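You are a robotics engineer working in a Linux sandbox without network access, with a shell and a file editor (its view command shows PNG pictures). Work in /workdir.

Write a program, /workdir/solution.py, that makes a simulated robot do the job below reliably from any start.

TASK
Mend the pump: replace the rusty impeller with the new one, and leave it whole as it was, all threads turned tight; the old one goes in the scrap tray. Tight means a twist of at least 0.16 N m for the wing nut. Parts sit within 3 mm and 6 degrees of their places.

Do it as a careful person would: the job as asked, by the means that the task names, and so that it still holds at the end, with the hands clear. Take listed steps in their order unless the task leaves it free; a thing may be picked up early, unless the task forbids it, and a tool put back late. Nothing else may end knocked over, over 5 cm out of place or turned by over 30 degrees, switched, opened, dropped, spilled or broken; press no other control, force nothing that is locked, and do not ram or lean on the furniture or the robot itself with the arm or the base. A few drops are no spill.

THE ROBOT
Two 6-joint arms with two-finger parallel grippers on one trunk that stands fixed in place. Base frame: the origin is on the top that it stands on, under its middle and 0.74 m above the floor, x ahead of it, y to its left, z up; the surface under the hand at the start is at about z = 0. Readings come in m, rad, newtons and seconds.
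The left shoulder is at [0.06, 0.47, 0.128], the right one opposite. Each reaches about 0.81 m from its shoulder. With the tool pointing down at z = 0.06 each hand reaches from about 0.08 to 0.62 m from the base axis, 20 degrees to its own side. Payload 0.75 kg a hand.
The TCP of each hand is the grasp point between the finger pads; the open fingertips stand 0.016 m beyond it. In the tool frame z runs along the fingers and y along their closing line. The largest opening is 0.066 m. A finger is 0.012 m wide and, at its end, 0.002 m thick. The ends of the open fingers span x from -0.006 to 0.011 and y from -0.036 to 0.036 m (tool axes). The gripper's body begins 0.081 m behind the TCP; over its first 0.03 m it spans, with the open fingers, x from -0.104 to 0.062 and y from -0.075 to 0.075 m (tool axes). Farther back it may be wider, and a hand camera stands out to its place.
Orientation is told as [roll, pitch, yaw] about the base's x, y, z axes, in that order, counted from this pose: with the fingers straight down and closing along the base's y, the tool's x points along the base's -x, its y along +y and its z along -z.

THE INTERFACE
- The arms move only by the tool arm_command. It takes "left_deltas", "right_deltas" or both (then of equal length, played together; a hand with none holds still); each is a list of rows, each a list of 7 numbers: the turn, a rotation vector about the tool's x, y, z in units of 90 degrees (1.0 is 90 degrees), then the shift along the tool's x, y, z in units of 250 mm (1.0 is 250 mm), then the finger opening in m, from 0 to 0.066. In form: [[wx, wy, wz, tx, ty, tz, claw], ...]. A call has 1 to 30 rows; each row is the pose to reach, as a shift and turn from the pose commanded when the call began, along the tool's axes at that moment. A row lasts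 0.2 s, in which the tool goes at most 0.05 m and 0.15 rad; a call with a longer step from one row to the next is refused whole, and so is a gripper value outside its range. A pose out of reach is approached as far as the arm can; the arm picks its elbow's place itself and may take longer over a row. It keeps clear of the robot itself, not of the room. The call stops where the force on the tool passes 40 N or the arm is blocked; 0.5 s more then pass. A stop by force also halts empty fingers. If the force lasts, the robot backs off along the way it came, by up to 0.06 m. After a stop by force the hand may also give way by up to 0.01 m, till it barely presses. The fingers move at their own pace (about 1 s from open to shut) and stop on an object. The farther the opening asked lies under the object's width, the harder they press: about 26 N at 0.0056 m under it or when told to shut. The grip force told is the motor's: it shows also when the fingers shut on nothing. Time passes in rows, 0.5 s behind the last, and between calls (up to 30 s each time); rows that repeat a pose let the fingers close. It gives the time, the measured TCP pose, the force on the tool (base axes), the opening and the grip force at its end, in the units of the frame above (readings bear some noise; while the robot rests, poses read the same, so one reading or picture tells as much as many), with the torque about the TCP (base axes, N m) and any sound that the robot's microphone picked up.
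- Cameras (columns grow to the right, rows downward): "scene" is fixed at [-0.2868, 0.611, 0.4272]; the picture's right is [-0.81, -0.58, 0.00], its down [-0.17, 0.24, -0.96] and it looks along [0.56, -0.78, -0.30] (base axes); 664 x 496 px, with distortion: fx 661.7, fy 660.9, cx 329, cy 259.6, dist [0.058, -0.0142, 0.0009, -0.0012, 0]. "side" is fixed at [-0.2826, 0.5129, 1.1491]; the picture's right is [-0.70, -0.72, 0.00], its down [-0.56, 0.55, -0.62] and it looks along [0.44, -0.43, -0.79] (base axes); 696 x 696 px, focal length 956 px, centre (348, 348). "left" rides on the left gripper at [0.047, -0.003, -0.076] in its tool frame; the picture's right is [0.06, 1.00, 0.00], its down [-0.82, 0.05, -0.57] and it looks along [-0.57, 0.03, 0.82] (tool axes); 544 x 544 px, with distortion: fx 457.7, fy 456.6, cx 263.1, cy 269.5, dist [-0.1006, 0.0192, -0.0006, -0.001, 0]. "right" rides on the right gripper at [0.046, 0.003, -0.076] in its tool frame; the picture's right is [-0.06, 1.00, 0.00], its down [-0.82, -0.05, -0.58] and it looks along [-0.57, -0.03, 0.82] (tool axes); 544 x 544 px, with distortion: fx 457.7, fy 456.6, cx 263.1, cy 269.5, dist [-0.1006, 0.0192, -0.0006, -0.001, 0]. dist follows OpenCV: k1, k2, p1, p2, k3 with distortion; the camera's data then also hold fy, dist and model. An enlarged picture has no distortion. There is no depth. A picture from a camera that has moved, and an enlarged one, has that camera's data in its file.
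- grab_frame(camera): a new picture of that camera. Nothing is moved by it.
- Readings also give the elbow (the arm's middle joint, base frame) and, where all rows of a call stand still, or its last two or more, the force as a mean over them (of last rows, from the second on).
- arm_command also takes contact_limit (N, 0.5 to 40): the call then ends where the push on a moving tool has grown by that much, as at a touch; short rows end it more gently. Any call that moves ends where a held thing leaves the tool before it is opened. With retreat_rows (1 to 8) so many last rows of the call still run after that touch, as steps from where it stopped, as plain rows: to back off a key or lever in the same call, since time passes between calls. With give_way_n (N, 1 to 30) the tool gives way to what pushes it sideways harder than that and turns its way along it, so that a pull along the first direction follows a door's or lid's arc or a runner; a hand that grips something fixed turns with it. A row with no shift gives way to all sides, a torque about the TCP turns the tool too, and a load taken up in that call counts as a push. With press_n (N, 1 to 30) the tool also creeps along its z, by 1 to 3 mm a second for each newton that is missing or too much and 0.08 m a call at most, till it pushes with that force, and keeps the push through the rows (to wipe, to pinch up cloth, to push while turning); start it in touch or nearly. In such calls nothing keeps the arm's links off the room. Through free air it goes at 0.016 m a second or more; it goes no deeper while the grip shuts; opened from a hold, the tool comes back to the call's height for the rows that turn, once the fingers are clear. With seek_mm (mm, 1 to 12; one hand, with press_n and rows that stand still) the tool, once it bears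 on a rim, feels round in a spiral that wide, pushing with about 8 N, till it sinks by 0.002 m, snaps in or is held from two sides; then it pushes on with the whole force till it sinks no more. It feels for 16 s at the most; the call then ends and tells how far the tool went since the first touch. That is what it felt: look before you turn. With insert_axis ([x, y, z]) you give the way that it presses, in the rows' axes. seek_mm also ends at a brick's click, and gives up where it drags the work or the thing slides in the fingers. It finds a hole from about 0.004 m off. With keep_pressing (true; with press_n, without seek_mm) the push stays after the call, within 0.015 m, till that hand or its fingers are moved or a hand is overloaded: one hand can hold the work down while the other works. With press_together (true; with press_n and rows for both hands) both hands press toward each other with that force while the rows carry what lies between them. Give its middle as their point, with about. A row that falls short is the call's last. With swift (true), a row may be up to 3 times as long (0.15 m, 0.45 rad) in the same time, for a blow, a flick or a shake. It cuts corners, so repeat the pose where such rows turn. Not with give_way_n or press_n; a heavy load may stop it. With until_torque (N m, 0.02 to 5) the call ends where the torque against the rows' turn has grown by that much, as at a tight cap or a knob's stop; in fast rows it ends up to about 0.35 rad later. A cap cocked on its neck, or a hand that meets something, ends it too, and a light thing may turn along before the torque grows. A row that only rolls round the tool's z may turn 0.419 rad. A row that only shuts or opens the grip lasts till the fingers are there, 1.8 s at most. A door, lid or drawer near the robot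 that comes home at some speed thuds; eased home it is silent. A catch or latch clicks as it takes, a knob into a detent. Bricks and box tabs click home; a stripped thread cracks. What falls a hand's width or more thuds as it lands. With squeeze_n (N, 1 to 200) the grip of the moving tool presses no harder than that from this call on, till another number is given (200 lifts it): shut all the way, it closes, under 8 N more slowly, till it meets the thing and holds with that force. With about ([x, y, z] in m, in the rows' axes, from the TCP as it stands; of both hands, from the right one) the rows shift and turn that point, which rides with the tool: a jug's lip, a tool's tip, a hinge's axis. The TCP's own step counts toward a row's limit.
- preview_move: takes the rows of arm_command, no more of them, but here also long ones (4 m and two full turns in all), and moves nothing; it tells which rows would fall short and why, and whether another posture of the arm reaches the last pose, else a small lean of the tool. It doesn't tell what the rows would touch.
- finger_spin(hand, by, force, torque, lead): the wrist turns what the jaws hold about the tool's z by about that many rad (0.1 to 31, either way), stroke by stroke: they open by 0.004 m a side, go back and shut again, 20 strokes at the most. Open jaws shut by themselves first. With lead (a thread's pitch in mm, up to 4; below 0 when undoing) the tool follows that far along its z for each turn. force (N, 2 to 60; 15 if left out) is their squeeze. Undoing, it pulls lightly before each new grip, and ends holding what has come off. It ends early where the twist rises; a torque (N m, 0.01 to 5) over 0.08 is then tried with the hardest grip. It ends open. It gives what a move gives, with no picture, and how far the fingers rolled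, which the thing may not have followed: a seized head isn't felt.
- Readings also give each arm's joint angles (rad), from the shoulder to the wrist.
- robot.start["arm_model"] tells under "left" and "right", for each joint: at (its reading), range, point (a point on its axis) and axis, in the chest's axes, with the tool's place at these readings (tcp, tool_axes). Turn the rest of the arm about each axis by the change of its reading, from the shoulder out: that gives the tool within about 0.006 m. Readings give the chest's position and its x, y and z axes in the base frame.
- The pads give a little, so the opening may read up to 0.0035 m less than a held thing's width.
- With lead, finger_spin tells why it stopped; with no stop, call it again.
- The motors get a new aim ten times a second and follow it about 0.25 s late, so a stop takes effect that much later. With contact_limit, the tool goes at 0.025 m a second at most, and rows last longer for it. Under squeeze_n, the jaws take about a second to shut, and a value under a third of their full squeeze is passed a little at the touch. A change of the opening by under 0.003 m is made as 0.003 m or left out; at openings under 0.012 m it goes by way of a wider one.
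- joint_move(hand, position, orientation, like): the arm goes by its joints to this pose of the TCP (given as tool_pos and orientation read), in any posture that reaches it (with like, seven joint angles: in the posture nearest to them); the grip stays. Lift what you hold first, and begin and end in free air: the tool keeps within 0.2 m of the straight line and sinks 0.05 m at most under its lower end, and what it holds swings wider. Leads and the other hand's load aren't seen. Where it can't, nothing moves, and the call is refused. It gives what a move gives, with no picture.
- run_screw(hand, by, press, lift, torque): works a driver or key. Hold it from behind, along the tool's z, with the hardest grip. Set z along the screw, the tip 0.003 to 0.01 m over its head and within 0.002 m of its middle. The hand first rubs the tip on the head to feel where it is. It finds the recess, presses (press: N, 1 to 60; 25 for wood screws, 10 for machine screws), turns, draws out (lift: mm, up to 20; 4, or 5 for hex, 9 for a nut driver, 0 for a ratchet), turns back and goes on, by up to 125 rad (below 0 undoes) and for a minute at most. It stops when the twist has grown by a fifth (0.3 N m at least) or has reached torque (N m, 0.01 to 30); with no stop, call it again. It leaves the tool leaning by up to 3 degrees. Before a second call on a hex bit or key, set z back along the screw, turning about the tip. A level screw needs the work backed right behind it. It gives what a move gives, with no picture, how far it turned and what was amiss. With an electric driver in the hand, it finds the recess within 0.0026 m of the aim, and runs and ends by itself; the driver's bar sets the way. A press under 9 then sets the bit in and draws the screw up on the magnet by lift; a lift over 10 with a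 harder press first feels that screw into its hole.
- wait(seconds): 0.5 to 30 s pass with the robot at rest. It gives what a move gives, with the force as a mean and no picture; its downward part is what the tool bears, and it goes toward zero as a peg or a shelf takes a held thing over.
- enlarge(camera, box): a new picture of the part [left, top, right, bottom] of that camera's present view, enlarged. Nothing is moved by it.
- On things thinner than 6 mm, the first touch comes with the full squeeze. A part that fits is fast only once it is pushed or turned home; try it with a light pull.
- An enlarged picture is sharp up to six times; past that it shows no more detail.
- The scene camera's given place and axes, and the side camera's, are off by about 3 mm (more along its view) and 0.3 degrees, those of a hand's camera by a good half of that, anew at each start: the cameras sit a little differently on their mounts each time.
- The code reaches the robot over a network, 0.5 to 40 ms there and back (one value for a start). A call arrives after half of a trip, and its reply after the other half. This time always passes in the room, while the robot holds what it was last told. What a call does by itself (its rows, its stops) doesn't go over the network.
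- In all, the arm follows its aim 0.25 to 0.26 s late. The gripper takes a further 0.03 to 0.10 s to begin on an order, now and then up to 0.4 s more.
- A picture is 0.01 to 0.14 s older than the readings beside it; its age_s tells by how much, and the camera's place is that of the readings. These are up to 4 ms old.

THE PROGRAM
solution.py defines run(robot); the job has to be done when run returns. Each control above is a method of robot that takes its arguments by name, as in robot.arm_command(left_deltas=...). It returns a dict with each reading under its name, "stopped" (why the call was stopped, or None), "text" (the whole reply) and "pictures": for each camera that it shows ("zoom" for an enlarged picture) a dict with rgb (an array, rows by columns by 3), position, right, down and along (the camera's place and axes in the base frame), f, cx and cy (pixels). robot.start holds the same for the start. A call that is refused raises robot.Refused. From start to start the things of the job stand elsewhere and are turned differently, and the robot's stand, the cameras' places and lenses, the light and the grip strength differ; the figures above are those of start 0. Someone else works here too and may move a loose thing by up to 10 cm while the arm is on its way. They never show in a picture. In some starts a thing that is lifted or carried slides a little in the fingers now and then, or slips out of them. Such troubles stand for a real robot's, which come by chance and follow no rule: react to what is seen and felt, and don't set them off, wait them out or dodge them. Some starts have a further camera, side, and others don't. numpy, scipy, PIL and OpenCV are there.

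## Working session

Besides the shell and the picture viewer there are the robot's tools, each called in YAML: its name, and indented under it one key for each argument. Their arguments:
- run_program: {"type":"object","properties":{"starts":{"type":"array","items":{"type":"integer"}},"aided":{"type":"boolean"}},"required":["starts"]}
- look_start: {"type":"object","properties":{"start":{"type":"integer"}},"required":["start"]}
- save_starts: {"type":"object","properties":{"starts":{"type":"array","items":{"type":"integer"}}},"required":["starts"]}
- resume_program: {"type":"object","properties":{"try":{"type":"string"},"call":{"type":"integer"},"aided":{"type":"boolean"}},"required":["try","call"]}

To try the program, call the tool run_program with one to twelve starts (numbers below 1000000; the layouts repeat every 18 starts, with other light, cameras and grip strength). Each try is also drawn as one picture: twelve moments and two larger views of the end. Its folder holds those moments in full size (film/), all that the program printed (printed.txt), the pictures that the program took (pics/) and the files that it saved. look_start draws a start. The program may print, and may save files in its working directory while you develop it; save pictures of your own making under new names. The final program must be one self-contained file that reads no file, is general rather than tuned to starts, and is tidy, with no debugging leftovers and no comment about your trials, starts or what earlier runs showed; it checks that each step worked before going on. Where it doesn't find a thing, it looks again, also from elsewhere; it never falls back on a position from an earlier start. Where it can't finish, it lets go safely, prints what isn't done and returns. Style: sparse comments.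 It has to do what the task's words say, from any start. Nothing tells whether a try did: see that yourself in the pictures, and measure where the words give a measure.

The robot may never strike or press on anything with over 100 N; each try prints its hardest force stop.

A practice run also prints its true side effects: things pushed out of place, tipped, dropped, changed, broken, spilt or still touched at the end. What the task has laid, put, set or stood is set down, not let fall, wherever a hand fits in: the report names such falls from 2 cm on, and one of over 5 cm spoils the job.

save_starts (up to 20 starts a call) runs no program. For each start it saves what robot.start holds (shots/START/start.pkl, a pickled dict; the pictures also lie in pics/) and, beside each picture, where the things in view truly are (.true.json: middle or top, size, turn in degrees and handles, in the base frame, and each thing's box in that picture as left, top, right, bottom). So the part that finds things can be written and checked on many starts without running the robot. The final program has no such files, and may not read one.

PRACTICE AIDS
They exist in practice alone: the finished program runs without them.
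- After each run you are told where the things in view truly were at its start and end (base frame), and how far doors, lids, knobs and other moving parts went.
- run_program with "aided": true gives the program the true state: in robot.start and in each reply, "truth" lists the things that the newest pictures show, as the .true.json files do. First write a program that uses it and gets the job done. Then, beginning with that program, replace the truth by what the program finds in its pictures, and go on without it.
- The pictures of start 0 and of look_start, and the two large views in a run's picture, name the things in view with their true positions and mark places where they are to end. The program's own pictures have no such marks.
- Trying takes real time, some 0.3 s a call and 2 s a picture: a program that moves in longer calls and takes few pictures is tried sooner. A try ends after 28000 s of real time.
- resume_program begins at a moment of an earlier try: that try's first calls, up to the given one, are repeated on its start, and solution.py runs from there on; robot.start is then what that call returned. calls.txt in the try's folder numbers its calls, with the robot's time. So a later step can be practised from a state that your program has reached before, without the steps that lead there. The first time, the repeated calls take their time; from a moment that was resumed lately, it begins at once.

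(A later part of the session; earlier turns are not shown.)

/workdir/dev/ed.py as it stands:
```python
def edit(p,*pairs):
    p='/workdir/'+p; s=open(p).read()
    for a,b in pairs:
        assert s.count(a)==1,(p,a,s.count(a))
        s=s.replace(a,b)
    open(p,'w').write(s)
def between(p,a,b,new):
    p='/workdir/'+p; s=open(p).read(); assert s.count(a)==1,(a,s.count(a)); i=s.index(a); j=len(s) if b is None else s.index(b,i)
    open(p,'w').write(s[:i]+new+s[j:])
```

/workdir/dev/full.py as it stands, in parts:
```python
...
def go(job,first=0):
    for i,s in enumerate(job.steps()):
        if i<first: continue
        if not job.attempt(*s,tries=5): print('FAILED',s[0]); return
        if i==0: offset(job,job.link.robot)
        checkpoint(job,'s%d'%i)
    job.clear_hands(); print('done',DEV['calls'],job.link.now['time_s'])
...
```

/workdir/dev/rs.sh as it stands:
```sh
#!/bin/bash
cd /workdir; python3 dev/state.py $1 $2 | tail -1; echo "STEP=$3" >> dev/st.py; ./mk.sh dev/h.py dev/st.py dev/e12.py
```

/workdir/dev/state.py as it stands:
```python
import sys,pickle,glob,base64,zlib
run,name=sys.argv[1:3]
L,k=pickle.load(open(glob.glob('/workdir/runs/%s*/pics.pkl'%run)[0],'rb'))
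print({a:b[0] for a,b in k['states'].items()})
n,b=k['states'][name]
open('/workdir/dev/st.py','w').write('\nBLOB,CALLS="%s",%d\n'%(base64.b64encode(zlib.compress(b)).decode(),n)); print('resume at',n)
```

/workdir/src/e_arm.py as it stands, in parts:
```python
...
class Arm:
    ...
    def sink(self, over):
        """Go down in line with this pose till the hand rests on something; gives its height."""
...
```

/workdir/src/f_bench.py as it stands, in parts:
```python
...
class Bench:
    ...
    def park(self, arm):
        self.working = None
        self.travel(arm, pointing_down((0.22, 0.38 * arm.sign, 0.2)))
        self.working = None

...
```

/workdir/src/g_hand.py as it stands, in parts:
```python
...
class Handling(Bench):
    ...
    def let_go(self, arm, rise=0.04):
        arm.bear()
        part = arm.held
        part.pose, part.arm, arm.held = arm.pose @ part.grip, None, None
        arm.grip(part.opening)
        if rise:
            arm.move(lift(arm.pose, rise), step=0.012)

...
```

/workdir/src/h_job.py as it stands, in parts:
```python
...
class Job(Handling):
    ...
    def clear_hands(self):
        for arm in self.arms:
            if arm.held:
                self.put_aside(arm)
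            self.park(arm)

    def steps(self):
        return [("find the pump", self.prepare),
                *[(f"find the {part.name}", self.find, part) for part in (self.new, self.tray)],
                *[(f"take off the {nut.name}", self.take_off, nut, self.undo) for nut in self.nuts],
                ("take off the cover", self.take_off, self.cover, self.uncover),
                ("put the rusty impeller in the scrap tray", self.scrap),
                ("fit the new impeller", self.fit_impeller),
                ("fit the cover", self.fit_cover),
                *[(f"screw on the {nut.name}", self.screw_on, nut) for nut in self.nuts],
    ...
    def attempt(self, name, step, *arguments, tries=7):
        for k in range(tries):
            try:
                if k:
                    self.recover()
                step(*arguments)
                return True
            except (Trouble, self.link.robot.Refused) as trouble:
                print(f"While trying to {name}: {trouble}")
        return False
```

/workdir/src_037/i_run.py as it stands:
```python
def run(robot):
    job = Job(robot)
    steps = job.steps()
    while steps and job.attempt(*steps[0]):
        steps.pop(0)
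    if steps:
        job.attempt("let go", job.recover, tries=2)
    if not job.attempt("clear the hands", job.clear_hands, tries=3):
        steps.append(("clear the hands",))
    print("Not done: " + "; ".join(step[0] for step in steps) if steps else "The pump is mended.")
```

```bash
cd /workdir && cat src/b_mesh.py src/c_parts.py src/d_vision.py
```

```text
# ---------------------------------------------------------------- part models (mm)

def lathe(profile, at=(0, 0), n=32, phase=0.0):
    a = np.arange(n) * 2 * np.pi / n + phase
    return np.array([np.c_[at[0] + r * np.cos(a), at[1] + r * np.sin(a), np.full(n, z)] for r, z in profile])


def prism(*layers):
    """Stack of (outline, height), closed at both ends."""
    rings = [np.c_[outline, np.full(len(outline), z)] for outline, z in layers]
    return np.array([rings[0] * 0 + rings[0].mean(0)] + rings + [rings[-1] * 0 + rings[-1].mean(0)])


def rounded(half_x, half_y, radius, at=(0, 0)):
    a = np.linspace(0, np.pi / 2, 6)
    corner = np.c_[half_x - radius + radius * np.cos(a), half_y - radius + radius * np.sin(a)]
    half = np.vstack([corner, corner[::-1] * [-1, 1]])
    return np.vstack([half, -half]) + at


def turned(solid, angle):
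    return solid @ rot([0, 0, angle]).T


class Model:
    """Triangles of some lofted solids, and points along all their edges. A fit that scores over plain shows the thing."""

    def __init__(self, solids, step, period=2 * np.pi, plain=0.27, creases=True):
        self.period, self.plain = period, plain
        faces, edges, normals, base = [], [], [], 0
        for solid in solids:
            m, n = solid.shape[:2]
            k = base + np.arange(m * n).reshape(m, n)
            k1 = np.roll(k, -1, 1)
            beside = np.roll(solid, -1, 1)
            area = np.cross(beside[1:] - solid[:-1], solid[1:] - beside[:-1])
            outward = unit(area) * np.sign(np.sum(area * (solid[:-1] + beside[1:] - 2 * solid.mean((0, 1)))))
            faces += [np.stack([k[:-1], k1[:-1], k1[1:]], -1), np.stack([k[:-1], k1[1:], k[1:]], -1)]
            edges += [np.stack([k[1:-1], k1[1:-1]], -1), np.stack([k[:-1], k[1:]], -1)]
            normals += [np.stack([outward[:-1], outward[1:]], 2), np.stack([np.roll(outward, 1, 1), outward], 2)]
            base += m * n
        self.vertices = np.vstack([s.reshape(-1, 3) for s in solids]) * MM
        self.middle = (self.vertices.min(0) + self.vertices.max(0)) / 2
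        corners = self.vertices[np.vstack([f.reshape(-1, 3) for f in faces])]
        area = np.cross(corners[:, 1] - corners[:, 0], corners[:, 2] - corners[:, 0])
        self.triangles = corners[np.linalg.norm(area, axis=1) > 1e-10]
        edges = np.vstack([e.reshape(-1, 2) for e in edges])
        normals = np.vstack([x.reshape(-1, 2, 3) for x in normals])
        bend = np.sum(normals[:, 0] * normals[:, 1], 1)
        span = self.vertices[edges[:, 1]] - self.vertices[edges[:, 0]]
        length = np.linalg.norm(span, axis=1) * (bend < 0.9999)
        count = np.diff(np.floor(np.r_[0, np.cumsum(length)] / (step * MM))).astype(int)
        which = np.repeat(np.arange(len(edges)), count)
        self.ends = edges[which]
        self.along = np.concatenate([(np.arange(c) + 0.5) / c for c in count if c])
        self.points = self.vertices[self.ends[:, 0]] + self.along[:, None] * span[which]
        self.tangents = unit(span[which])
        self.normals = normals[which]
        self.sharp = (bend[which] < np.cos(32 * DEG)) & creases


def eared(radius, half, reach, corner):
    a = np.linspace(-1, 1, 21) * np.arccos(half / radius)
    side = np.vstack([radius * np.c_[np.cos(a), np.sin(a)], rounded(half, reach, corner)[:12]])
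    return np.vstack([side, -side])


def pump_solids():
    """Origin on the table under the shaft, x along the outlet, y through the studs."""
    plate, box = rounded(56, 62, 10), rounded(10, 20, 2, (-45.5, 0))
    outlet = [lathe([(0, 36), (9.5, 36), (9.5, 76)], (-22, 84), 24),
              lathe([(0, 75), (11.8, 75), (11.8, 80.5), (0, 80.5)], (-22, 84), 6),
              lathe([(6.3, 79.5), (6.3, 99), (0, 99)], (-22, 84), 24)]
    solids = [prism((plate, 0), (plate, 6)), prism((box, 19), (box, 49)),
              lathe([(0, 5), (40, 5), (40, 58), (25, 58), (25, 70)]),
              lathe([(0, 70), (43.9, 70), (43.9, 94), (30.8, 94), (30.8, 79), (0, 79)], n=48)] + [s[..., [2, 0, 1]] for s in outlet]
    for side in (1, -1):
        lug = np.vstack([rounded(11, 69, 10.7)[:12], [(-11, 38), (11, 38)]]) * side
        solids += [prism((lug, 83), (lug, 93.8)), lathe([(4, 93), (4, 112.3), (3, 113.3), (0, 113.3)], (0, side * 58), 16)]
        solids += [lathe([(7, 5), (7, 7.5), (0, 7.5)], (x, side * 50), 20) for x in (44, -44)]
    return solids


def cover_solids():
    """Origin in the middle of the underside, ears along y."""
    plate, top = eared(44, 11.2, 69.2, 7.6), eared(43, 10.2, 68.2, 6.6)
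    neck = [(14.9, 8), (14.9, 29), (16, 30.1), (16, 30.9), (14.9, 32), (14.9, 33.3), (14.4, 33.8), (10.8, 33.8), (10.8, 8)]
    holes = [lathe([(4.5, 9.9), (4.5, 10.1), (0, 10.1)], (0, y), 20) for y in (58, -58)]
    underside = [lathe([(26.8, 3.2), (26.8, 0), (30.3, 0), (30.3, 3.2)]), lathe([(10.8, 3.1), (10.8, 2.9), (0, 2.9)])]
    return [prism((plate, 3), (plate, 9), (top, 10)), lathe(neck)] + holes + underside


def nut_solids():
    """Origin in the middle of the underside, wings along x."""
    outline = np.array([(7, 2.6), (13.25, 5.3), (19.4, 14.8), (19.4, 19.1), (15.9, 22.3), (10.9, 20.3), (7.8, 13), (7, 11)])
    wing = prism((outline, -1.8), (outline, 1.8))[..., [0, 2, 1]]
    hub = lathe([(6, 0), (7.8, 0), (8.4, 0.6), (8.4, 10.8), (8, 11.2), (5.1, 11.2), (4.4, 10.5), (4.4, 0.7), (5.1, 0), (6, 0)], n=24)
    return [hub, wing, turned(wing, np.pi)]


def impeller_solids():
    """Origin in the middle of the underside; a corner of the hexagonal bore lies on x."""
    sides = [(8.5, -38.5, -17.8), (15.1, -17.8, -5.9), (21.6, 0.7, 9.1), (27.7, 17.4, 23.7)]
    vane = np.array([[(r * np.cos(a * DEG), r * np.sin(a * DEG), z) for a, z in ((a0, 2.7), (a0, 12), (a1, 12), (a1, 2.7))]
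                     for r, a0, a1 in sides])
    vane = np.concatenate([vane, vane[-1:] * 0 + vane[-1].mean(0)])
    hexagon = np.cos(30 * DEG) / np.cos((np.arange(24) % 4 * 15 - 30) * DEG)
    bore = lathe([(6.1, 28), (5.2, 27.1), (5.2, 5)], n=24) * np.c_[hexagon, hexagon, np.ones(24)]
    hub = np.concatenate([lathe([(9, 2.5), (9, 27.4), (8.4, 28)], n=24), bore])
    return [lathe([(0, 0), (27.8, 0), (27.8, 3), (0, 3)]), hub] + [turned(vane, k * 60 * DEG) for k in range(6)]


def tray_solids():
    rings = [np.c_[rounded(60 - inset, 50 - inset, 8.3 - inset), np.full(24, z)] for inset, z in ((0, 0), (0, 27), (3, 27), (3, 4))]
    return [np.array(rings + [rings[-1] * [0, 0, 1]])]


def finger_model(opening):
    """Both fingers, in the tool's axes."""
    layers = [(-1.4, 8.6, 0.23, 2.0, 16), (-16.9, 16.8, 4.44, 22.8, -28), (-28, 27.9, 6, 27.4, -45)]
    finger = prism(*[(np.array([(a, i), (b, i), (b, o), (a, o)]) + [0, opening / MM / 2], z) for a, b, i, o, z in layers])
    return Model([finger, finger * [1, -1, 1]], 1.0, creases=False)


STUD = 58 * MM
MIDDLE = 100 * MM
CLOSED_PUMP = Model([s - [0, 0, 100] for s in pump_solids() + [s + [0, 0, 92] for s in cover_solids()[:2]]
                     + [s + [0, y, 102] for s in nut_solids() for y in (58, -58)]], 2.0)
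COVERED_PUMP = Model([s - [0, 0, 100] for s in pump_solids() + [s + [0, 0, 92] for s in cover_solids()[:4]]], 2.0)
OPEN_PUMP = Model([s - [0, 0, 100] for s in pump_solids()], 2.0)
COVER = Model(cover_solids(), 1.5, np.pi)
IMPELLER = Model(impeller_solids(), 1.0, 60 * DEG, 0.21)
TRAY = Model(tray_solids(), 3.0, np.pi)
NUT = Model(nut_solids(), 0.6, np.pi)
TRUNK = Model([lathe([(0, 0), (58, 0), (58, 130), (0, 130)], n=16)], 20.0)


def pinches(point, line, width, angles):
    """Where two fingers can take a part, at these turns about its axis: the middle, the closing line and the width."""
    return [(turned(np.multiply(point, MM), a * DEG), turned(np.array(line), a * DEG), width * MM) for a in angles]


X, Y, Z = np.eye(3)
OFF_EARS = (-60, -30, 0, 30, 60, 120, 150, 180, 210, 240)
PINCHES = {NUT: pinches((0, 0, 7), Y, 16.8, [0]) + pinches((0, 0, 17), X, 38.5, range(-20, 21, 10))
           + pinches((15, 0, 18), Y, 3.6, (0, 180)),
           IMPELLER: pinches((0, 0, 21), Y, 18, range(0, 180, 15)) + pinches((0, 0, 3), Y, 55.6, range(0, 180, 15)),
           COVER: pinches((0, 0, 22), Y, 31, range(0, 180, 15)) + pinches((0, 57, 6.5), X, 22.4, (0, 180))
           + pinches((38, 0, 6.5), Z, 7, OFF_EARS) + pinches((26, 0, 4), X, 36.5, OFF_EARS)}
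# ---------------------------------------------------------------- pictures

WOOD = np.array([0.15, -0.22, 5.0])
TABLE = np.stack(np.meshgrid(np.arange(0, 0.6, 0.006), np.arange(-0.5, 0.5, 0.006), [0.0]), -1).reshape(-1, 3)


class View:
    """A picture, the camera's pose, and what is known to stand in the way."""

    def __init__(self, picture, pose=None):
        self.rgb = np.ascontiguousarray(picture["rgb"], np.uint8)
        axes = np.array([picture["right"], picture["down"], picture["along"]]).T
        self.pose = frame(picture["position"], Rotation.from_matrix(axes).as_matrix()) if pose is None else pose
        self.focal = np.array([picture["f"], picture.get("fy", picture["f"])])
        self.centre = np.array([picture["cx"], picture["cy"]])
        self.dist = np.array(picture.get("dist", np.zeros(5)), float)
        self.size = np.array(self.rgb.shape[1::-1])
        self.blockers = []
        self.lab = cv2.cvtColor(cv2.GaussianBlur(self.rgb.astype(np.float32) / 255, (0, 0), 0.8), cv2.COLOR_RGB2Lab)
        tones = np.dstack([20 * np.sqrt(self.lab[..., 0] + 4), 2 * cv2.GaussianBlur(self.lab[..., 1:], (0, 0), 0.8)])
        gx, gy = (cv2.Sobel(tones, cv2.CV_32F, *d, scale=1 / 8) for d in ((1, 0), (0, 1)))
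        self.tensor = np.dstack([(gx * gx).sum(2), (gx * gy).sum(2), (gy * gy).sum(2)])
        self.maps, self.masks = {}, None

    def project(self, points):
        X = (points - self.pose[:3, 3]) @ self.pose[:3, :3]
        depth = np.maximum(X[..., 2], 1e-3)
        x, y = np.clip(X[..., 0] / depth, -1.2, 1.2), np.clip(X[..., 1] / depth, -1.2, 1.2)
        k1, k2, p1, p2, k3 = self.dist
        r2 = x * x + y * y
        s = 1 + r2 * (k1 + r2 * (k2 + r2 * k3))
        return np.stack([x * s + 2 * p1 * x * y + p2 * (r2 + 2 * x * x),
                         y * s + 2 * p2 * x * y + p1 * (r2 + 2 * y * y)], -1) * self.focal + self.centre

    def inside(self, uv, margin=3):
        return np.all((uv > margin) & (uv < self.size - 1 - margin), -1)

    def scale(self, point):
        """Pixels per metre at this point."""
        return self.focal[0] / max((point - self.pose[:3, 3]) @ self.pose[:3, 2], 0.02)

    def colour(self, name):
        """Mask of one kind of surface, judged against the wood of the table."""
        if self.masks is None:
            r, g, b = np.log(cv2.GaussianBlur(self.rgb.astype(np.float32), (0, 0), 1) + 8).transpose(2, 0, 1)
            tint = np.dstack([r - g, b - g, g])
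            wood = tint[(np.abs(tint - WOOD) < (0.15, 0.14, 0.8)).all(2)]
            u, w, light = (tint - (np.median(wood, 0) if len(wood) > 5000 else WOOD)).transpose(2, 0, 1)
            self.masks = {"green": (u < -0.2) & (u + w < -0.12), "red": (u > 0.42) & (w > 0), "brass": (w < -0.22) & (u > -0.05),
                          "rust": (np.abs(u - 0.24) < 0.14) & (u + w > 0.13) & (light < -0.2),
                          "grey": (w - u > 0.2) & (np.abs(u + w) < 0.18) & (light > -0.75),
                          "wood": (np.abs(u - 0.01) < 0.09) & (np.abs(w + 0.02) < 0.13) & (light > -0.9)}
        return self.masks[name]

    def beside(self, things):
        """Mask of the pixels that none of these things covers."""
        covered = np.zeros(self.rgb.shape[:2], np.uint8)
        for model, pose in things:
            corners = carry(pose, model.triangles)
            for triangle in self.project(corners[carry(inv(self.pose), corners)[..., 2].min(1) > 0.02]):
                cv2.fillConvexPoly(covered, np.round(triangle).astype(np.int32), 1)
        return cv2.dilate(covered, np.ones((13, 13), np.uint8)) == 0

    def shows(self, mask, points):
        uv = self.project(points.astype(np.float32))
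        column, row = np.moveaxis(np.clip(uv + 0.5, 0, self.size - 1).astype(int), -1, 0)
        return mask[row, column] & self.inside(uv, 0)

    def hidden(self, points, things, slack=0.7 * MM):
        eye = self.pose[:3, 3]
        rays = (points - eye).astype(np.float32)
        limit = 1 + slack / np.linalg.norm(rays, axis=1, keepdims=True)
        out = np.zeros(len(points), bool)
        for model, pose in things:
            corners = carry(pose, model.triangles) - eye
            sides = np.cross(np.roll(corners, 1, 1), np.roll(corners, 2, 1))
            volume = np.sum(sides[:, 0] * corners[:, 0], 1)
            keep = np.abs(volume) > 1e-13
            sides = (sides[keep] / volume[keep, None, None]).astype(np.float32)
            for i in range(0, len(rays), 128):
                a, b, c = (rays[i:i + 128] @ sides[:, j].T for j in range(3))
                out[i:i + 128] |= np.any((np.minimum(np.minimum(a, b), c) >= 0) & (a + b + c > limit[i:i + 128]), 1)
        return out

    def outline(self, model, pose, whole=False):
        """Indices of the model's edge points that show, and a weight for each."""
        points = carry(pose, model.points)
        normals = model.normals @ pose[:3, :3].T
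        facing = np.einsum("nkj,nj->nk", normals, self.pose[:3, 3] - points) > 0
        contour = facing[:, 0] != facing[:, 1]
        shown = contour | (model.sharp & facing[:, 0])
        if not whole:
            shown &= self.inside(self.project(points))
        index = np.flatnonzero(shown)
        raised = points[index] + 0.15 * MM * unit(normals[index].sum(1))
        index = index[~self.hidden(raised, [(model, pose)] + ([] if whole else self.blockers))]
        return index, np.where(contour[index], 1.0, 0.6)

    def edge_lines(self, model, pose, index):
        points = carry(pose, model.points[index])
        uv = self.project(points)
        along = unit(self.project(points + 0.2 * MM * model.tangents[index] @ pose[:3, :3].T) - uv)
        return points, uv, along[:, ::-1] * [1, -1]

    @staticmethod
    def edginess(tensor, nx, ny):
        across = np.maximum(tensor[..., 0] * nx * nx + 2 * tensor[..., 1] * nx * ny + tensor[..., 2] * ny * ny, 0)
        return np.sqrt(across), (across / (tensor[..., 0] + tensor[..., 2] + 0.3)) ** 3

    @staticmethod
    def direction(normal):
        return np.round(np.arctan2(normal[:, 1], normal[:, 0]) * 12 / np.pi).astype(int) % 12

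    def edge_maps(self, reach):
        """For each of twelve directions: how much more edge lies within reach pixels than is usual there."""
        if reach not in self.maps:
            maps = []
            for a in np.arange(12) * np.pi / 12:
                strength, aligned = self.edginess(self.tensor, np.float32(np.cos(a)), np.float32(np.sin(a)))
                near = cv2.dilate(aligned * strength / (strength + 5), np.ones((2 * reach - 1,) * 2, np.uint8))
                near = cv2.GaussianBlur(near, (0, 0), 0.6 * reach)
                maps.append(near - 0.5 * cv2.blur(near, (10 * reach + 1,) * 2))
            self.maps[reach] = np.array(maps)
        return self.maps[reach]

    def nearest_edges(self, uv, normal, reach):
        """Offset along each normal to the likeliest edge, and that edge's quality."""
        steps = np.arange(-np.ceil(reach) - 1, np.ceil(reach) + 1.1, 0.5)
        grid = (uv[:, None] + steps[:, None] * normal[:, None]).astype(np.float32)
        tensor = cv2.remap(self.tensor, grid[..., 0], grid[..., 1], cv2.INTER_LINEAR)
        strength, aligned = self.edginess(tensor, normal[:, :1], normal[:, 1:])
        before, at, after = strength[:, :-2], strength[:, 1:-1], strength[:, 2:]
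        quality = aligned[:, 1:-1] * at / (at + 4) * (at >= before) * (at > after)
        offset = steps[1:-1] + 0.25 * (after - before) / np.maximum(2 * at - before - after, 1e-6)
        best = np.argmax(quality * np.exp(-(steps[1:-1] / reach) ** 2), 1)
        rows = np.arange(len(uv))
        quality = quality[rows, best]
        return np.where(quality > 0, offset[rows, best], 0), quality


class Fit:
    """A model's pose, refined on a picture's edges. The prior is a pose and a spread for each of its six nudges."""

    def __init__(self, view, model, pose, prior, spread, reaches=(6, 4, 3, 2, 1.5, 1.5)):
        self.pose, self.information = pose, np.zeros((6, 6))
        self.score = self.share = self.evidence = 0.0
        stiffness = np.diag(1 / np.asarray(spread, float) ** 2)
        for i, reach in enumerate(reaches):
            if i % 3 == 0:
                index, weight = view.outline(model, self.pose)
                if len(index) < 20:
                    return
            points, uv, normal = view.edge_lines(model, self.pose, index)
            offset, quality = view.nearest_edges(uv, normal, reach)
            pull = np.stack([np.sum((view.project(points + 1e-5 * e) - uv) * normal, 1) for e in np.eye(3)], 1) / 1e-5
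            J = np.c_[pull, np.cross(points - self.pose[:3, 3], pull)]
            back = gap(prior, self.pose)
            step = np.zeros(6)
            for _ in range(4):
                w = weight * quality / (1 + ((offset - J @ step) / (0.5 * reach)) ** 2) ** 2 / 4
                self.information = J.T @ (J * w[:, None])
                step = np.linalg.solve(self.information + stiffness, J.T @ (w * offset) + stiffness @ back)
            self.pose = nudge(self.pose, step)
        miss = offset - J @ step
        self.score = np.sum(weight * quality * np.exp(-(miss / 1.2) ** 2)) / weight.sum()
        self.share = len(index) / max(len(view.outline(model, self.pose, whole=True)[0]), 1)
        self.evidence = (self.score - 0.1) * len(index)


def locate(view, model, prior, reach, spread, turn=0.0, tries=5):
    """Best fit within reach (x, y, z) and turn of the prior pose."""
    scale = view.scale(prior[:3, 3])
    pixels = int(np.clip(round(scale * max(reach) / 9), 2, 6))
    step = 1.6 * pixels / scale
    axes = [np.linspace(-r, r, 2 * int(round(r / (step * s))) + 1) if r > step * s / 2 else [0.0]
            for r, s in zip(reach, (1, 1, 2))]
    shifts = np.stack(np.meshgrid(*axes), -1).reshape(-1, 3)
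    radius = np.percentile(np.linalg.norm(model.points[:, :2], axis=1), 80)
    turn = min(turn, model.period / 2)
    count = int(round(turn * radius / step))
    maps = view.edge_maps(pixels)
    found = []
    for angle in np.arange(-count, count + 1) * turn / (count + 0.5):
        pose = frame(prior[:3, 3], prior[:3, :3] @ rot([0, 0, angle]))
        index, weight = view.outline(model, pose)
        if len(index) < 20:
            continue
        index, weight = index[::len(index) // 200 + 1], weight[::len(index) // 200 + 1]
        points, _, normal = view.edge_lines(model, pose, index)
        uv = np.clip(np.round(view.project((points + shifts[:, None]).astype(np.float32))), 0, view.size - 1).astype(int)
        score = maps[view.direction(normal), uv[..., 1], uv[..., 0]] @ weight / weight.sum()
        found += [(score[i], frame(pose[:3, 3] + shifts[i], pose[:3, :3])) for i in np.argsort(-score)[:20]]
    starts = [prior]
    for _, pose in sorted(found, key=lambda f: -f[0]):
        if len(starts) <= tries and all(np.linalg.norm(gap(pose, s) * [1, 1, 0.5, 0, 0, radius]) > 1.5 * step for s in starts):
            starts.append(pose)
    fits = [Fit(view, model, s, prior, spread, (2 * pixels, 1.4 * pixels, pixels + 1, 3, 2, 1.5)) for s in starts]
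    best = max(fits, key=lambda f: f.score)
    return Fit(view, model, best.pose, prior, spread, (3, 2, 1.5, 1.5))


def locate_anyhow(view, model, centre, reach, tries=24):
    """Fits of a thing that may lie any way up, within reach of the line of sight to centre and about as far away."""
    eye, scale = view.pose[:3, 3], view.scale(centre)
    ray, radius = unit(centre - eye), np.percentile(np.linalg.norm(model.points - model.middle, axis=1), 80)
    pixels = int(np.clip(round(scale * radius / 14), 2, 8))
    steps = np.arange(-reach * scale, reach * scale, 1.5 * pixels).astype(int)
    shifts = np.stack(np.meshgrid(steps, steps), -1).reshape(-1, 2)
    maps, found = view.edge_maps(pixels) * view.beside([b for b in view.blockers if b[0] is model]), []
    for tilt in np.arange(0, 181, 12) * DEG:
        for spin in np.arange(0, model.period, 12 * DEG / (np.sin(tilt) + 0.01)):
            R = swing([0, 0, 1], -ray) @ rot([tilt, 0, 0]) @ rot([0, 0, spin])
            index, weight = view.outline(model, frame(centre, R) @ frame(-model.middle), whole=True)
            worth = weight.sum() ** 0.3
            index, weight = index[::len(index) // 120 + 1], weight[::len(index) // 120 + 1]
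            for roll in np.arange(40) * 9 * DEG:
                pose = frame(centre, rot(roll * ray) @ R) @ frame(-model.middle)
                _, uv, normal = view.edge_lines(model, pose, index)
                cells = (view.direction(normal) * view.size[1] + np.round(uv[:, 1])) * view.size[0] + np.round(uv[:, 0])
                score = maps.take(cells.astype(int) + shifts @ [[1], [view.size[0]]], mode="clip") @ weight / weight.sum()
                found.append((worth * score.max(), pose, shifts[np.argmax(score)]))
    starts = []
    for _, pose, shift in sorted(found, key=lambda f: -f[0])[:600]:
        sight = unit(view.pose[:3, :3] @ [*(view.project(centre) + shift - view.centre) / view.focal, 1])
        pose = frame(eye, swing(ray, sight)) @ frame(-eye) @ pose
        if len(starts) < tries and all(np.linalg.norm(gap(pose, s) / ([radius] * 3 + [1] * 3)) > 0.3 for s in starts):
            starts.append(pose)
    return [Fit(view, model, s, s, [.02] * 3 + [.3] * 3, np.array([2.5, 2, 1.5, 1.2, 1, 0.7, 0, 0, 0]) * pixels + 1.5) for s in starts]


def likely_places(views, colour, body, around, places=TABLE, count=3, wood=0.5):
    """Where on the table the points of body show this colour and the points around it do not: (score, place), best first."""
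    score = np.zeros(len(places))
    for view in views:
        near = np.flatnonzero(view.inside(view.project(places + body.mean(0)), -60))
        free = view.beside(view.blockers)
        for points, name, weight in ((body, colour, 1), (around, colour, -1), (body, "wood", -wood)):
            score[near] += weight * view.shows(view.colour(name) & free, places[near, None] + points).mean(1)
    found = []
    for _ in range(count):
        best = np.argmax(score)
        if score[best] > 0.12:
            found.append((score[best], places[best]))
        score[np.linalg.norm(places - places[best], axis=1) < 0.03 + np.abs(body[:, :2]).max()] = 0
    return found
```

```bash
cd /workdir && cat dev/drop.py dev/full.py dev/h.py dev/e12.py; dev/rs.sh 039_start2 t359 5; ls runs | tail -20
```

```text
import random
DR=dict(p=0.55,left=4,on=False,rng=None)
_travel=Bench.travel
def travel(self,arm,M):
    if DR['rng'] is None: DR['rng']=random.Random(int(1e7*abs(self.link.start['left_tool_pos'][0])+1e5*self.link.start['right_tool_pos'][0])+DR.get('seed',0))
    P=arm.held; c=self.pump[:2,3] if self.pump is not None else 0
    DR['on']=bool(P and not P.seated and not P.awry and DR['left'] and np.linalg.norm(arm.pose[:2,3]-M[:2,3])>0.06 and min(np.linalg.norm(X[:2,3]-c) for X in (arm.pose,M))<0.07 and self.working in(None,arm) and DR['rng'].random()<DR['p']*(0.6 if P.model is NUT else 1))
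    try: _travel(self,arm,M)
    finally: DR['on']=False
Bench.travel=travel
_send=Arm.send
def send(self,poses,**o):
    if not DR['on']: return _send(self,poses,**o)
    DR['on']=False; DR['left']-=1; j=DEV['job']; P=self.held
    fine=[nudge(a,gap(b,a)*u) for a,b in zip([self.command]+poses,poses) for u in (.25,.5,.75,1)]
    d=np.array([np.linalg.norm(M[:2,3]-j.pump[:2,3]) for M in fine]); w=np.where(d<0.06+P.radius*.6,1,0.08)*np.where(d<0.01,0.3,1)
    k=DR['rng'].choices(range(len(fine)),w)[0]
    _send(self,poses[:k//4]+[fine[k]]); note('DROP',P.name,mm(self.pose[:3,3]-j.pump[:3,3]*[1,1,0]))
    self.opening=0.066; _send(self,[self.command]+poses[k//4+1:k//4+3]); self.opening=0; _send(self,[self.command])
    print('still held'); return _send(self,poses[k//4+2:],**o)
Arm.send=send
_recover=Job.recover
def recover(self):
    checkpoint(self,'t%d'%DEV['calls'])
    if any(p.fallen for p in self.parts):
        for p in self.parts:
            if p.fallen: note('fell',p.name,'at',mm(p.pose[:3,3]),'pump',mm(self.pump[:3,3]))
    _recover(self)
Job.recover=recover
def go(job,first=0):
    for i,s in enumerate(job.steps()):
        if i<first: continue
        if not job.attempt(*s,tries=5): print('FAILED',s[0]); return
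        if i==0: offset(job,job.link.robot)
        checkpoint(job,'s%d'%i)
    job.clear_hands(); print('done',DEV['calls'],job.link.now['time_s'])
@guarded
def run(robot):
    job=DEV['job']=Job(robot); go(job)


import pickle,time,base64,zlib,builtins
np.set_printoptions(linewidth=200,suppress=True,precision=2)
NOTES=[]; LOUD=False; LOG=[]; PICS=[]; STATES={}; DEV=dict(calls=0,truth={},job=None)
def print(*a):
    NOTES.append(' '.join(map(str,a))); builtins.print(*a)
def mm(d): return (np.array(d)*[1e3,1e3,1e3,57.3,57.3,57.3][:len(d)]).round(1)
def _things(r):
    t=r.get('truth'); return (t['things'] if isinstance(t,dict) else t) or []
def truepose(name,near=None):
    j=DEV['job']; key={'cover':'pump cover'}.get(name,'wing nut' if 'nut' in name else name); c=[x for x in DEV['truth'] if x['name']==key and 'centre' in x]
    if not c: return None
    off=DEV.get('off',np.zeros(3))
    x=min(c,key=lambda x:np.linalg.norm(np.array(x['centre'])+off-near[:3,3]))
    return upright(np.array(x['centre'])+off-[0,0,{'wing nut':.0111,'pump cover':.017}.get(key,.014)],(x['yaw']+(0 if 'tray' in key else 90))*DEG),x['tilt']
def note(*a):
    out=[]
    for i,x in enumerate(a):
        if isinstance(x,Fit):
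            out.append('score %.2f share %.2f %s'%(x.score,x.share,mm(gap(x.pose,a[i+1]))))
            t=truepose(a[1],x.pose) if DEV['truth'] else None
            if PICS: PICS[-1].setdefault('fits',[]).append((a[0],a[1],x.pose,a[i+1],x.score))
            if t and (t[1]>4 or a[0]=='anyhow'):
                h=np.array([0,0,.0111 if 'nut' in a[1] else .017 if 'cover' in a[1] else .014]); out.append('| mid %s lean %.0f tilt %s z %.0f'%(mm(carry(x.pose,h)-t[0][:3,3]-h),lean(x.pose)/DEG,t[1],1e3*(t[0][2,3]+h[2])))
            elif t: d=mm(gap(x.pose,t[0])); d[5]=wrap(d[5],60 if 'imp' in a[1] else 180); out.append('| true %s tilt %s'%(d,t[1]))
            break
        out.append(str(mm(x)) if isinstance(x,np.ndarray) else '%.4f'%x if isinstance(x,float) else str(x))
    NOTES.append(' '.join(['[%d]'%DEV['calls']]+out)); LOUD and builtins.print(NOTES[-1])
_do=Link.do
def do(self,control,**k):
    r=_do(self,control,**k); DEV['calls']+=1
    j=DEV['job']; e={x:y for x,y in r.items() if x not in('pictures','truth')}; e['n']=DEV['calls']; e['k']=k; e['control']=control
    if j: e['pose']={a.side:a.pose for a in j.arms if a.side+'_deltas' in k}
    LOG.append(e)
    DEV['stops']=DEV.get('stops',0)+bool(r['stopped'])
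    if r['stopped']: (note if 'torque grew' in r['stopped'] or DEV['stops']>9 else print)('[%d] STOP'%DEV['calls'],r['stopped'][:70])
    for l in r['text'].split('\n'):
        if 'heard' in l.lower(): note(l)
    return r
Link.do=do
def picture(self,camera):
    r=self.robot.grab_frame(camera=camera); DEV['calls']+=1; DEV['truth']=_things(r); p=r['pictures'][camera]
    q=dict(p); q['rgb']=None; q['jpg']=cv2.imencode('.png',p['rgb'])[1]
    PICS.append(dict(n=DEV['calls'],h=camera,pic=q,truth=DEV['truth'])); return p
Link.picture=picture
_look=Arm.look
def look(self):
    v=_look(self); PICS[-1].update(cam=v.pose,tool=self.pose,w=self.read('width'),held=self.held and (self.held.name,self.held.grip)); return v
Arm.look=look
def show(a,tag=''):
    r=a.link.now; P=a.pose
    print('[%d]'%DEV['calls'],tag,(P[:3,3]*1e3).round(1),'yaw %.1f'%(heading(P)*57.3),'F',a.read('contact_force'),'T',a.read('torque'),'w',a.read('width'),a.read('grip_force'))
MODELS=dict(NUT=NUT,COVER=COVER,IMPELLER=IMPELLER,TRAY=TRAY)
import io
class _P(pickle.Pickler):
    def persistent_id(s,o):
        if isinstance(o,Link): return 'link'
        if isinstance(o,Model): return [k for k,v in globals().items() if v is o and k.isupper()][0]
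        if isinstance(o,type) and o.__name__ in('Arm','Part'): return o.__name__
def checkpoint(job,name):
    b=io.BytesIO(); _P(b).dump(({k:v for k,v in job.__dict__.items() if k!='sides'},DEV.get('off'))); STATES[name]=(DEV['calls'],b.getvalue()); note('==== %s, t=%.0f'%(name,job.link.now['time_s']))
def restore(robot,blob,calls):
    job=Job.__new__(Job); link=Link(robot); DEV['calls']=calls; link.do('wait',seconds=0.5)
    class U(pickle.Unpickler):
        def persistent_load(s,i): return link if i=='link' else globals()[i]
    d,DEV['off']=U(io.BytesIO(zlib.decompress(base64.b64decode(blob)))).load(); job.__dict__.update(d); DEV['job']=job
    job.sides=itertools.cycle((-0.3,-1.3,0.5))
    for p in job.parts:
        for k,v in dict(dropped=p.fallen,awry=False,pinched=[]).items(): p.__dict__.setdefault(k,v)
    return job
def offset(job,robot):
    c=[x for x in _things(robot.start) if x['name']=='pump cover']
    if c: DEV['off']=(job.pump[:3,3]-c[0]['centre'])*[1,1,0]; note('offset',mm(DEV['off']),heading(job.pump)*57.3)
def dump(): open('notes.txt','w').write('\n'.join(NOTES)+'\n'); pickle.dump((PICS,dict(log=LOG,states=STATES,off=DEV.get('off'),pump=DEV['job'].pump)),open('pics.pkl','wb'))
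def guarded(f):
    def run(robot):
        try: f(robot)
        except Exception:
            import traceback; print(traceback.format_exc())
        dump()
    return run
@guarded
def run(robot):
    pass
    job=restore(robot,BLOB,CALLS); job.recover()
    job.attempt(*job.steps()[STEP],tries=5); checkpoint(job,'end')
resume at 359
036_start19
036_start20
036_start21
036_start22
036_start23
037_start24
037_start25
037_start26
038_start21
039_start0
039_start1
039_start2
039_start3
039_start4
039_start5
039_start6
039_start7
040_start2
041_start6
042_start7
```

resume_program:
  try: "039_start2"
  call: 359
  aided: true

```text
start 2: the program ran to its end; ended at 593 s after 45 calls; force stops 0; side effects: none; picture: runs/043_start2/film.png
truly, at the start (base frame, m): new impeller middle [0.282, -0.158, 0.014], turned 107.0 degrees; pump cover middle [0.26, -0.053, 0.109], turned -90.0 degrees; wing nut middle [0.26, 0.005, 0.113], turned -90.0 degrees; wing nut middle [0.26, -0.111, 0.113], turned -90.0 degrees; rusty impeller middle [0.26, -0.053, 0.094], turned -90.0 degrees; scrap top [0.171, 0.138, 0.004], turned -105.0 degrees; scrap tray middle [0.171, 0.138, 0.014], turned -105.0 degrees; pump leaflet middle [0.477, -0.063, 0.133], turned -101.0 degrees
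truly, at the end (base frame, m): new impeller middle [0.28, -0.16, 0.014], turned 106.0 degrees; pump cover middle [0.084, -0.265, 0.017], turned -139.0 degrees; wing nut middle [0.113, -0.095, 0.011], turned 45.0 degrees; wing nut middle [0.239, -0.269, 0.011], turned 134.0 degrees; rusty impeller middle [0.26, -0.053, 0.094], turned -90.0 degrees; scrap top [0.171, 0.138, 0.004], turned -105.0 degrees; scrap tray middle [0.171, 0.138, 0.014], turned -105.0 degrees; tool battery middle [0.28, 0.74, 0.168], turned -90.0 degrees; pump leaflet middle [0.478, -0.063, 0.133], turned -101.0 degrees
```

```bash
cd /workdir && cat runs/043_start2/notes.txt | cut -c1-220
```

```text
[365] inspect cover score 0.08 share 1.00 [ 1.2  5.6 -0.1 -0.   0.  48.4] | mid [-40.5  -3.6  -5.1] lean 0 tilt 139 z 22
[365] anyhow cover
[365] inspect cover score 0.10 share 0.92 [ 0.3 30.2 -0.1  0.   0.  -4.9] | mid [12.4 16.2 -5.1] lean 0 tilt 139 z 22
[365] anyhow cover score 0.45 share 0.99 [  -1.6   12.8   36.7    5.  -140.3   -8. ] | mid [-0.4  0.1  1.7] lean 140 tilt 139 z 22
[367] inspect cover score 0.13 share 0.91 [ 1.2 -1.  -1.7  0.   0.  10.8] | mid [ 0.9 -0.9 -5.2] lean 0 tilt 139 z 22
[367] anyhow cover score 0.45 share 1.00 [  11.6   -1.6   34.4    5.3 -140.    -8.4] | mid [ 0.4 -0.1  0.9] lean 140 tilt 139 z 22
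[367] room 0.0107
[367] plan 2.3172 right 0.0070 0.0210 [ 0.8  0.1 -0.6] 29.9999
[373] last look cover score 0.44 share 0.72 [-0.5 -0.8 -2.  -0.2  0.7 -0.3] | mid [-0.2 -0.9 -0.9] lean 139 tilt 139 z 22
[381] shut cover 0.0074
[384] stand up cover [-0.3 -2.1 -0.3 -0.5  0.2  0.1] 29.5481 [-0.4  0.8 -0.5]
[388] inspect cover score 0.44 share 1.00 [  4.3  -9.2   1.3  -0.1  -0.1 -64.8] | true [ 0.4 -2.2  1.3 -0.1 -0.1  0.2] tilt 0
[388] anyhow cover score 0.45 share 1.00 [  4.7  -9.4   0.7  -0.7  -0.3 115.4] | mid [ 0.6 -2.4  0.7] lean 1 tilt 0 z 17
[388] room 0.0841
[391] last look cover score 0.42 share 0.75 [-0.6  0.   0.4  0.1 -0.1 -0.4] | true [-0.3 -2.2  1.6  0.1 -0.1 -0.2] tilt 0
[395] shut cover 0.0289
[397] grip cover score 0.36 share 0.69 [-0.5 -0.   0.1  0.3 -0.4 -0.2] | true [-0.4 -2.5  1.4  0.3  0.  -0.4] tilt 0
[399] grip cover score 0.36 share 0.71 [-0.   0.   0.1 -0.   0.  -0. ] | true [-1.1  0.8  0.5 -0.2  0.  -0.5] tilt 0
[401] set down cover [ 1.1  1.6  0.6 -0.3 -0.   0.1]
[404] ==== end, t=593
```

View /workdir/runs/043_start2/film.png

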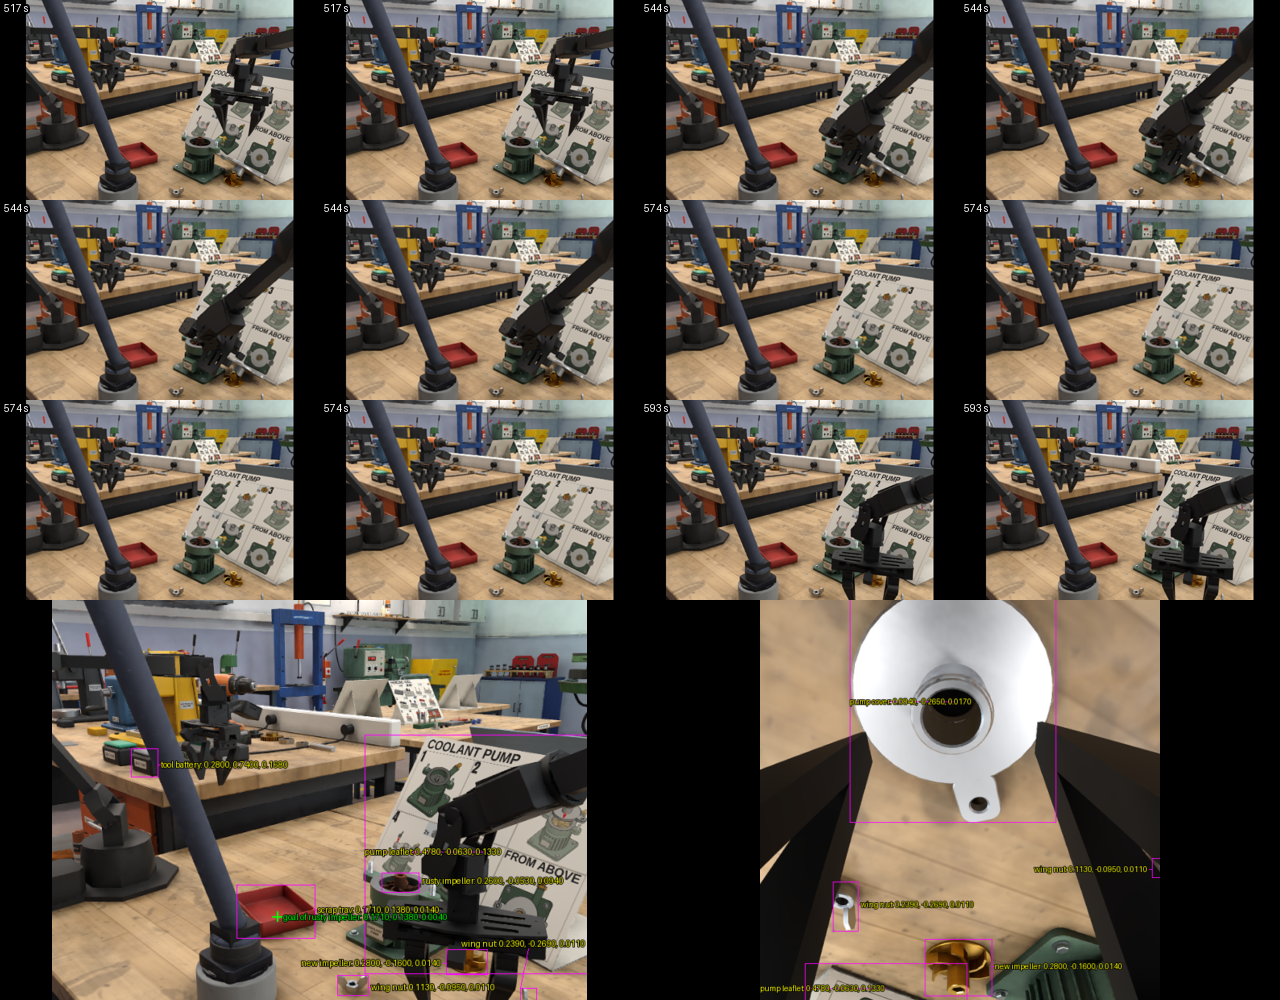

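```bash
cd /workdir && cp -r src src_043 && python3 - <<'E'
import sys; sys.path.insert(0,'dev')
from ed import *
edit('src/h_job.py',
('''            self.park(arm)

    def steps(self):''','''            self.park(arm)

    def lay_down(self):
        """Lower whatever is still held till it rests on something, and let go."""
        for arm in self.arms:
            if arm.held:
                arm.sink(arm.pose)
                self.let_go(arm)

    def steps(self):'''),
("except (Trouble, self.link.robot.Refused) as trouble:","except (Trouble, self.link.robot.Refused, np.linalg.LinAlgError) as trouble:"))
edit('src/i_run.py',
('''        steps.append(("clear the hands",))
''','''        job.attempt("let go", job.lay_down, tries=1)
        steps.append(("clear the hands",))
'''))
E
cat src/i_run.py; ./mk.sh dev/h.py dev/drop.py dev/full.py
```

```text
def run(robot):
    job = Job(robot)
    steps = job.steps()
    while steps and job.attempt(*steps[0]):
        steps.pop(0)
    if steps:
        job.attempt("let go", job.recover, tries=2)
    if not job.attempt("clear the hands", job.clear_hands, tries=3):
        job.attempt("let go", job.lay_down, tries=1)
        steps.append(("clear the hands",))
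    print("Not done: " + "; ".join(step[0] for step in steps) if steps else "The pump is mended.")
```

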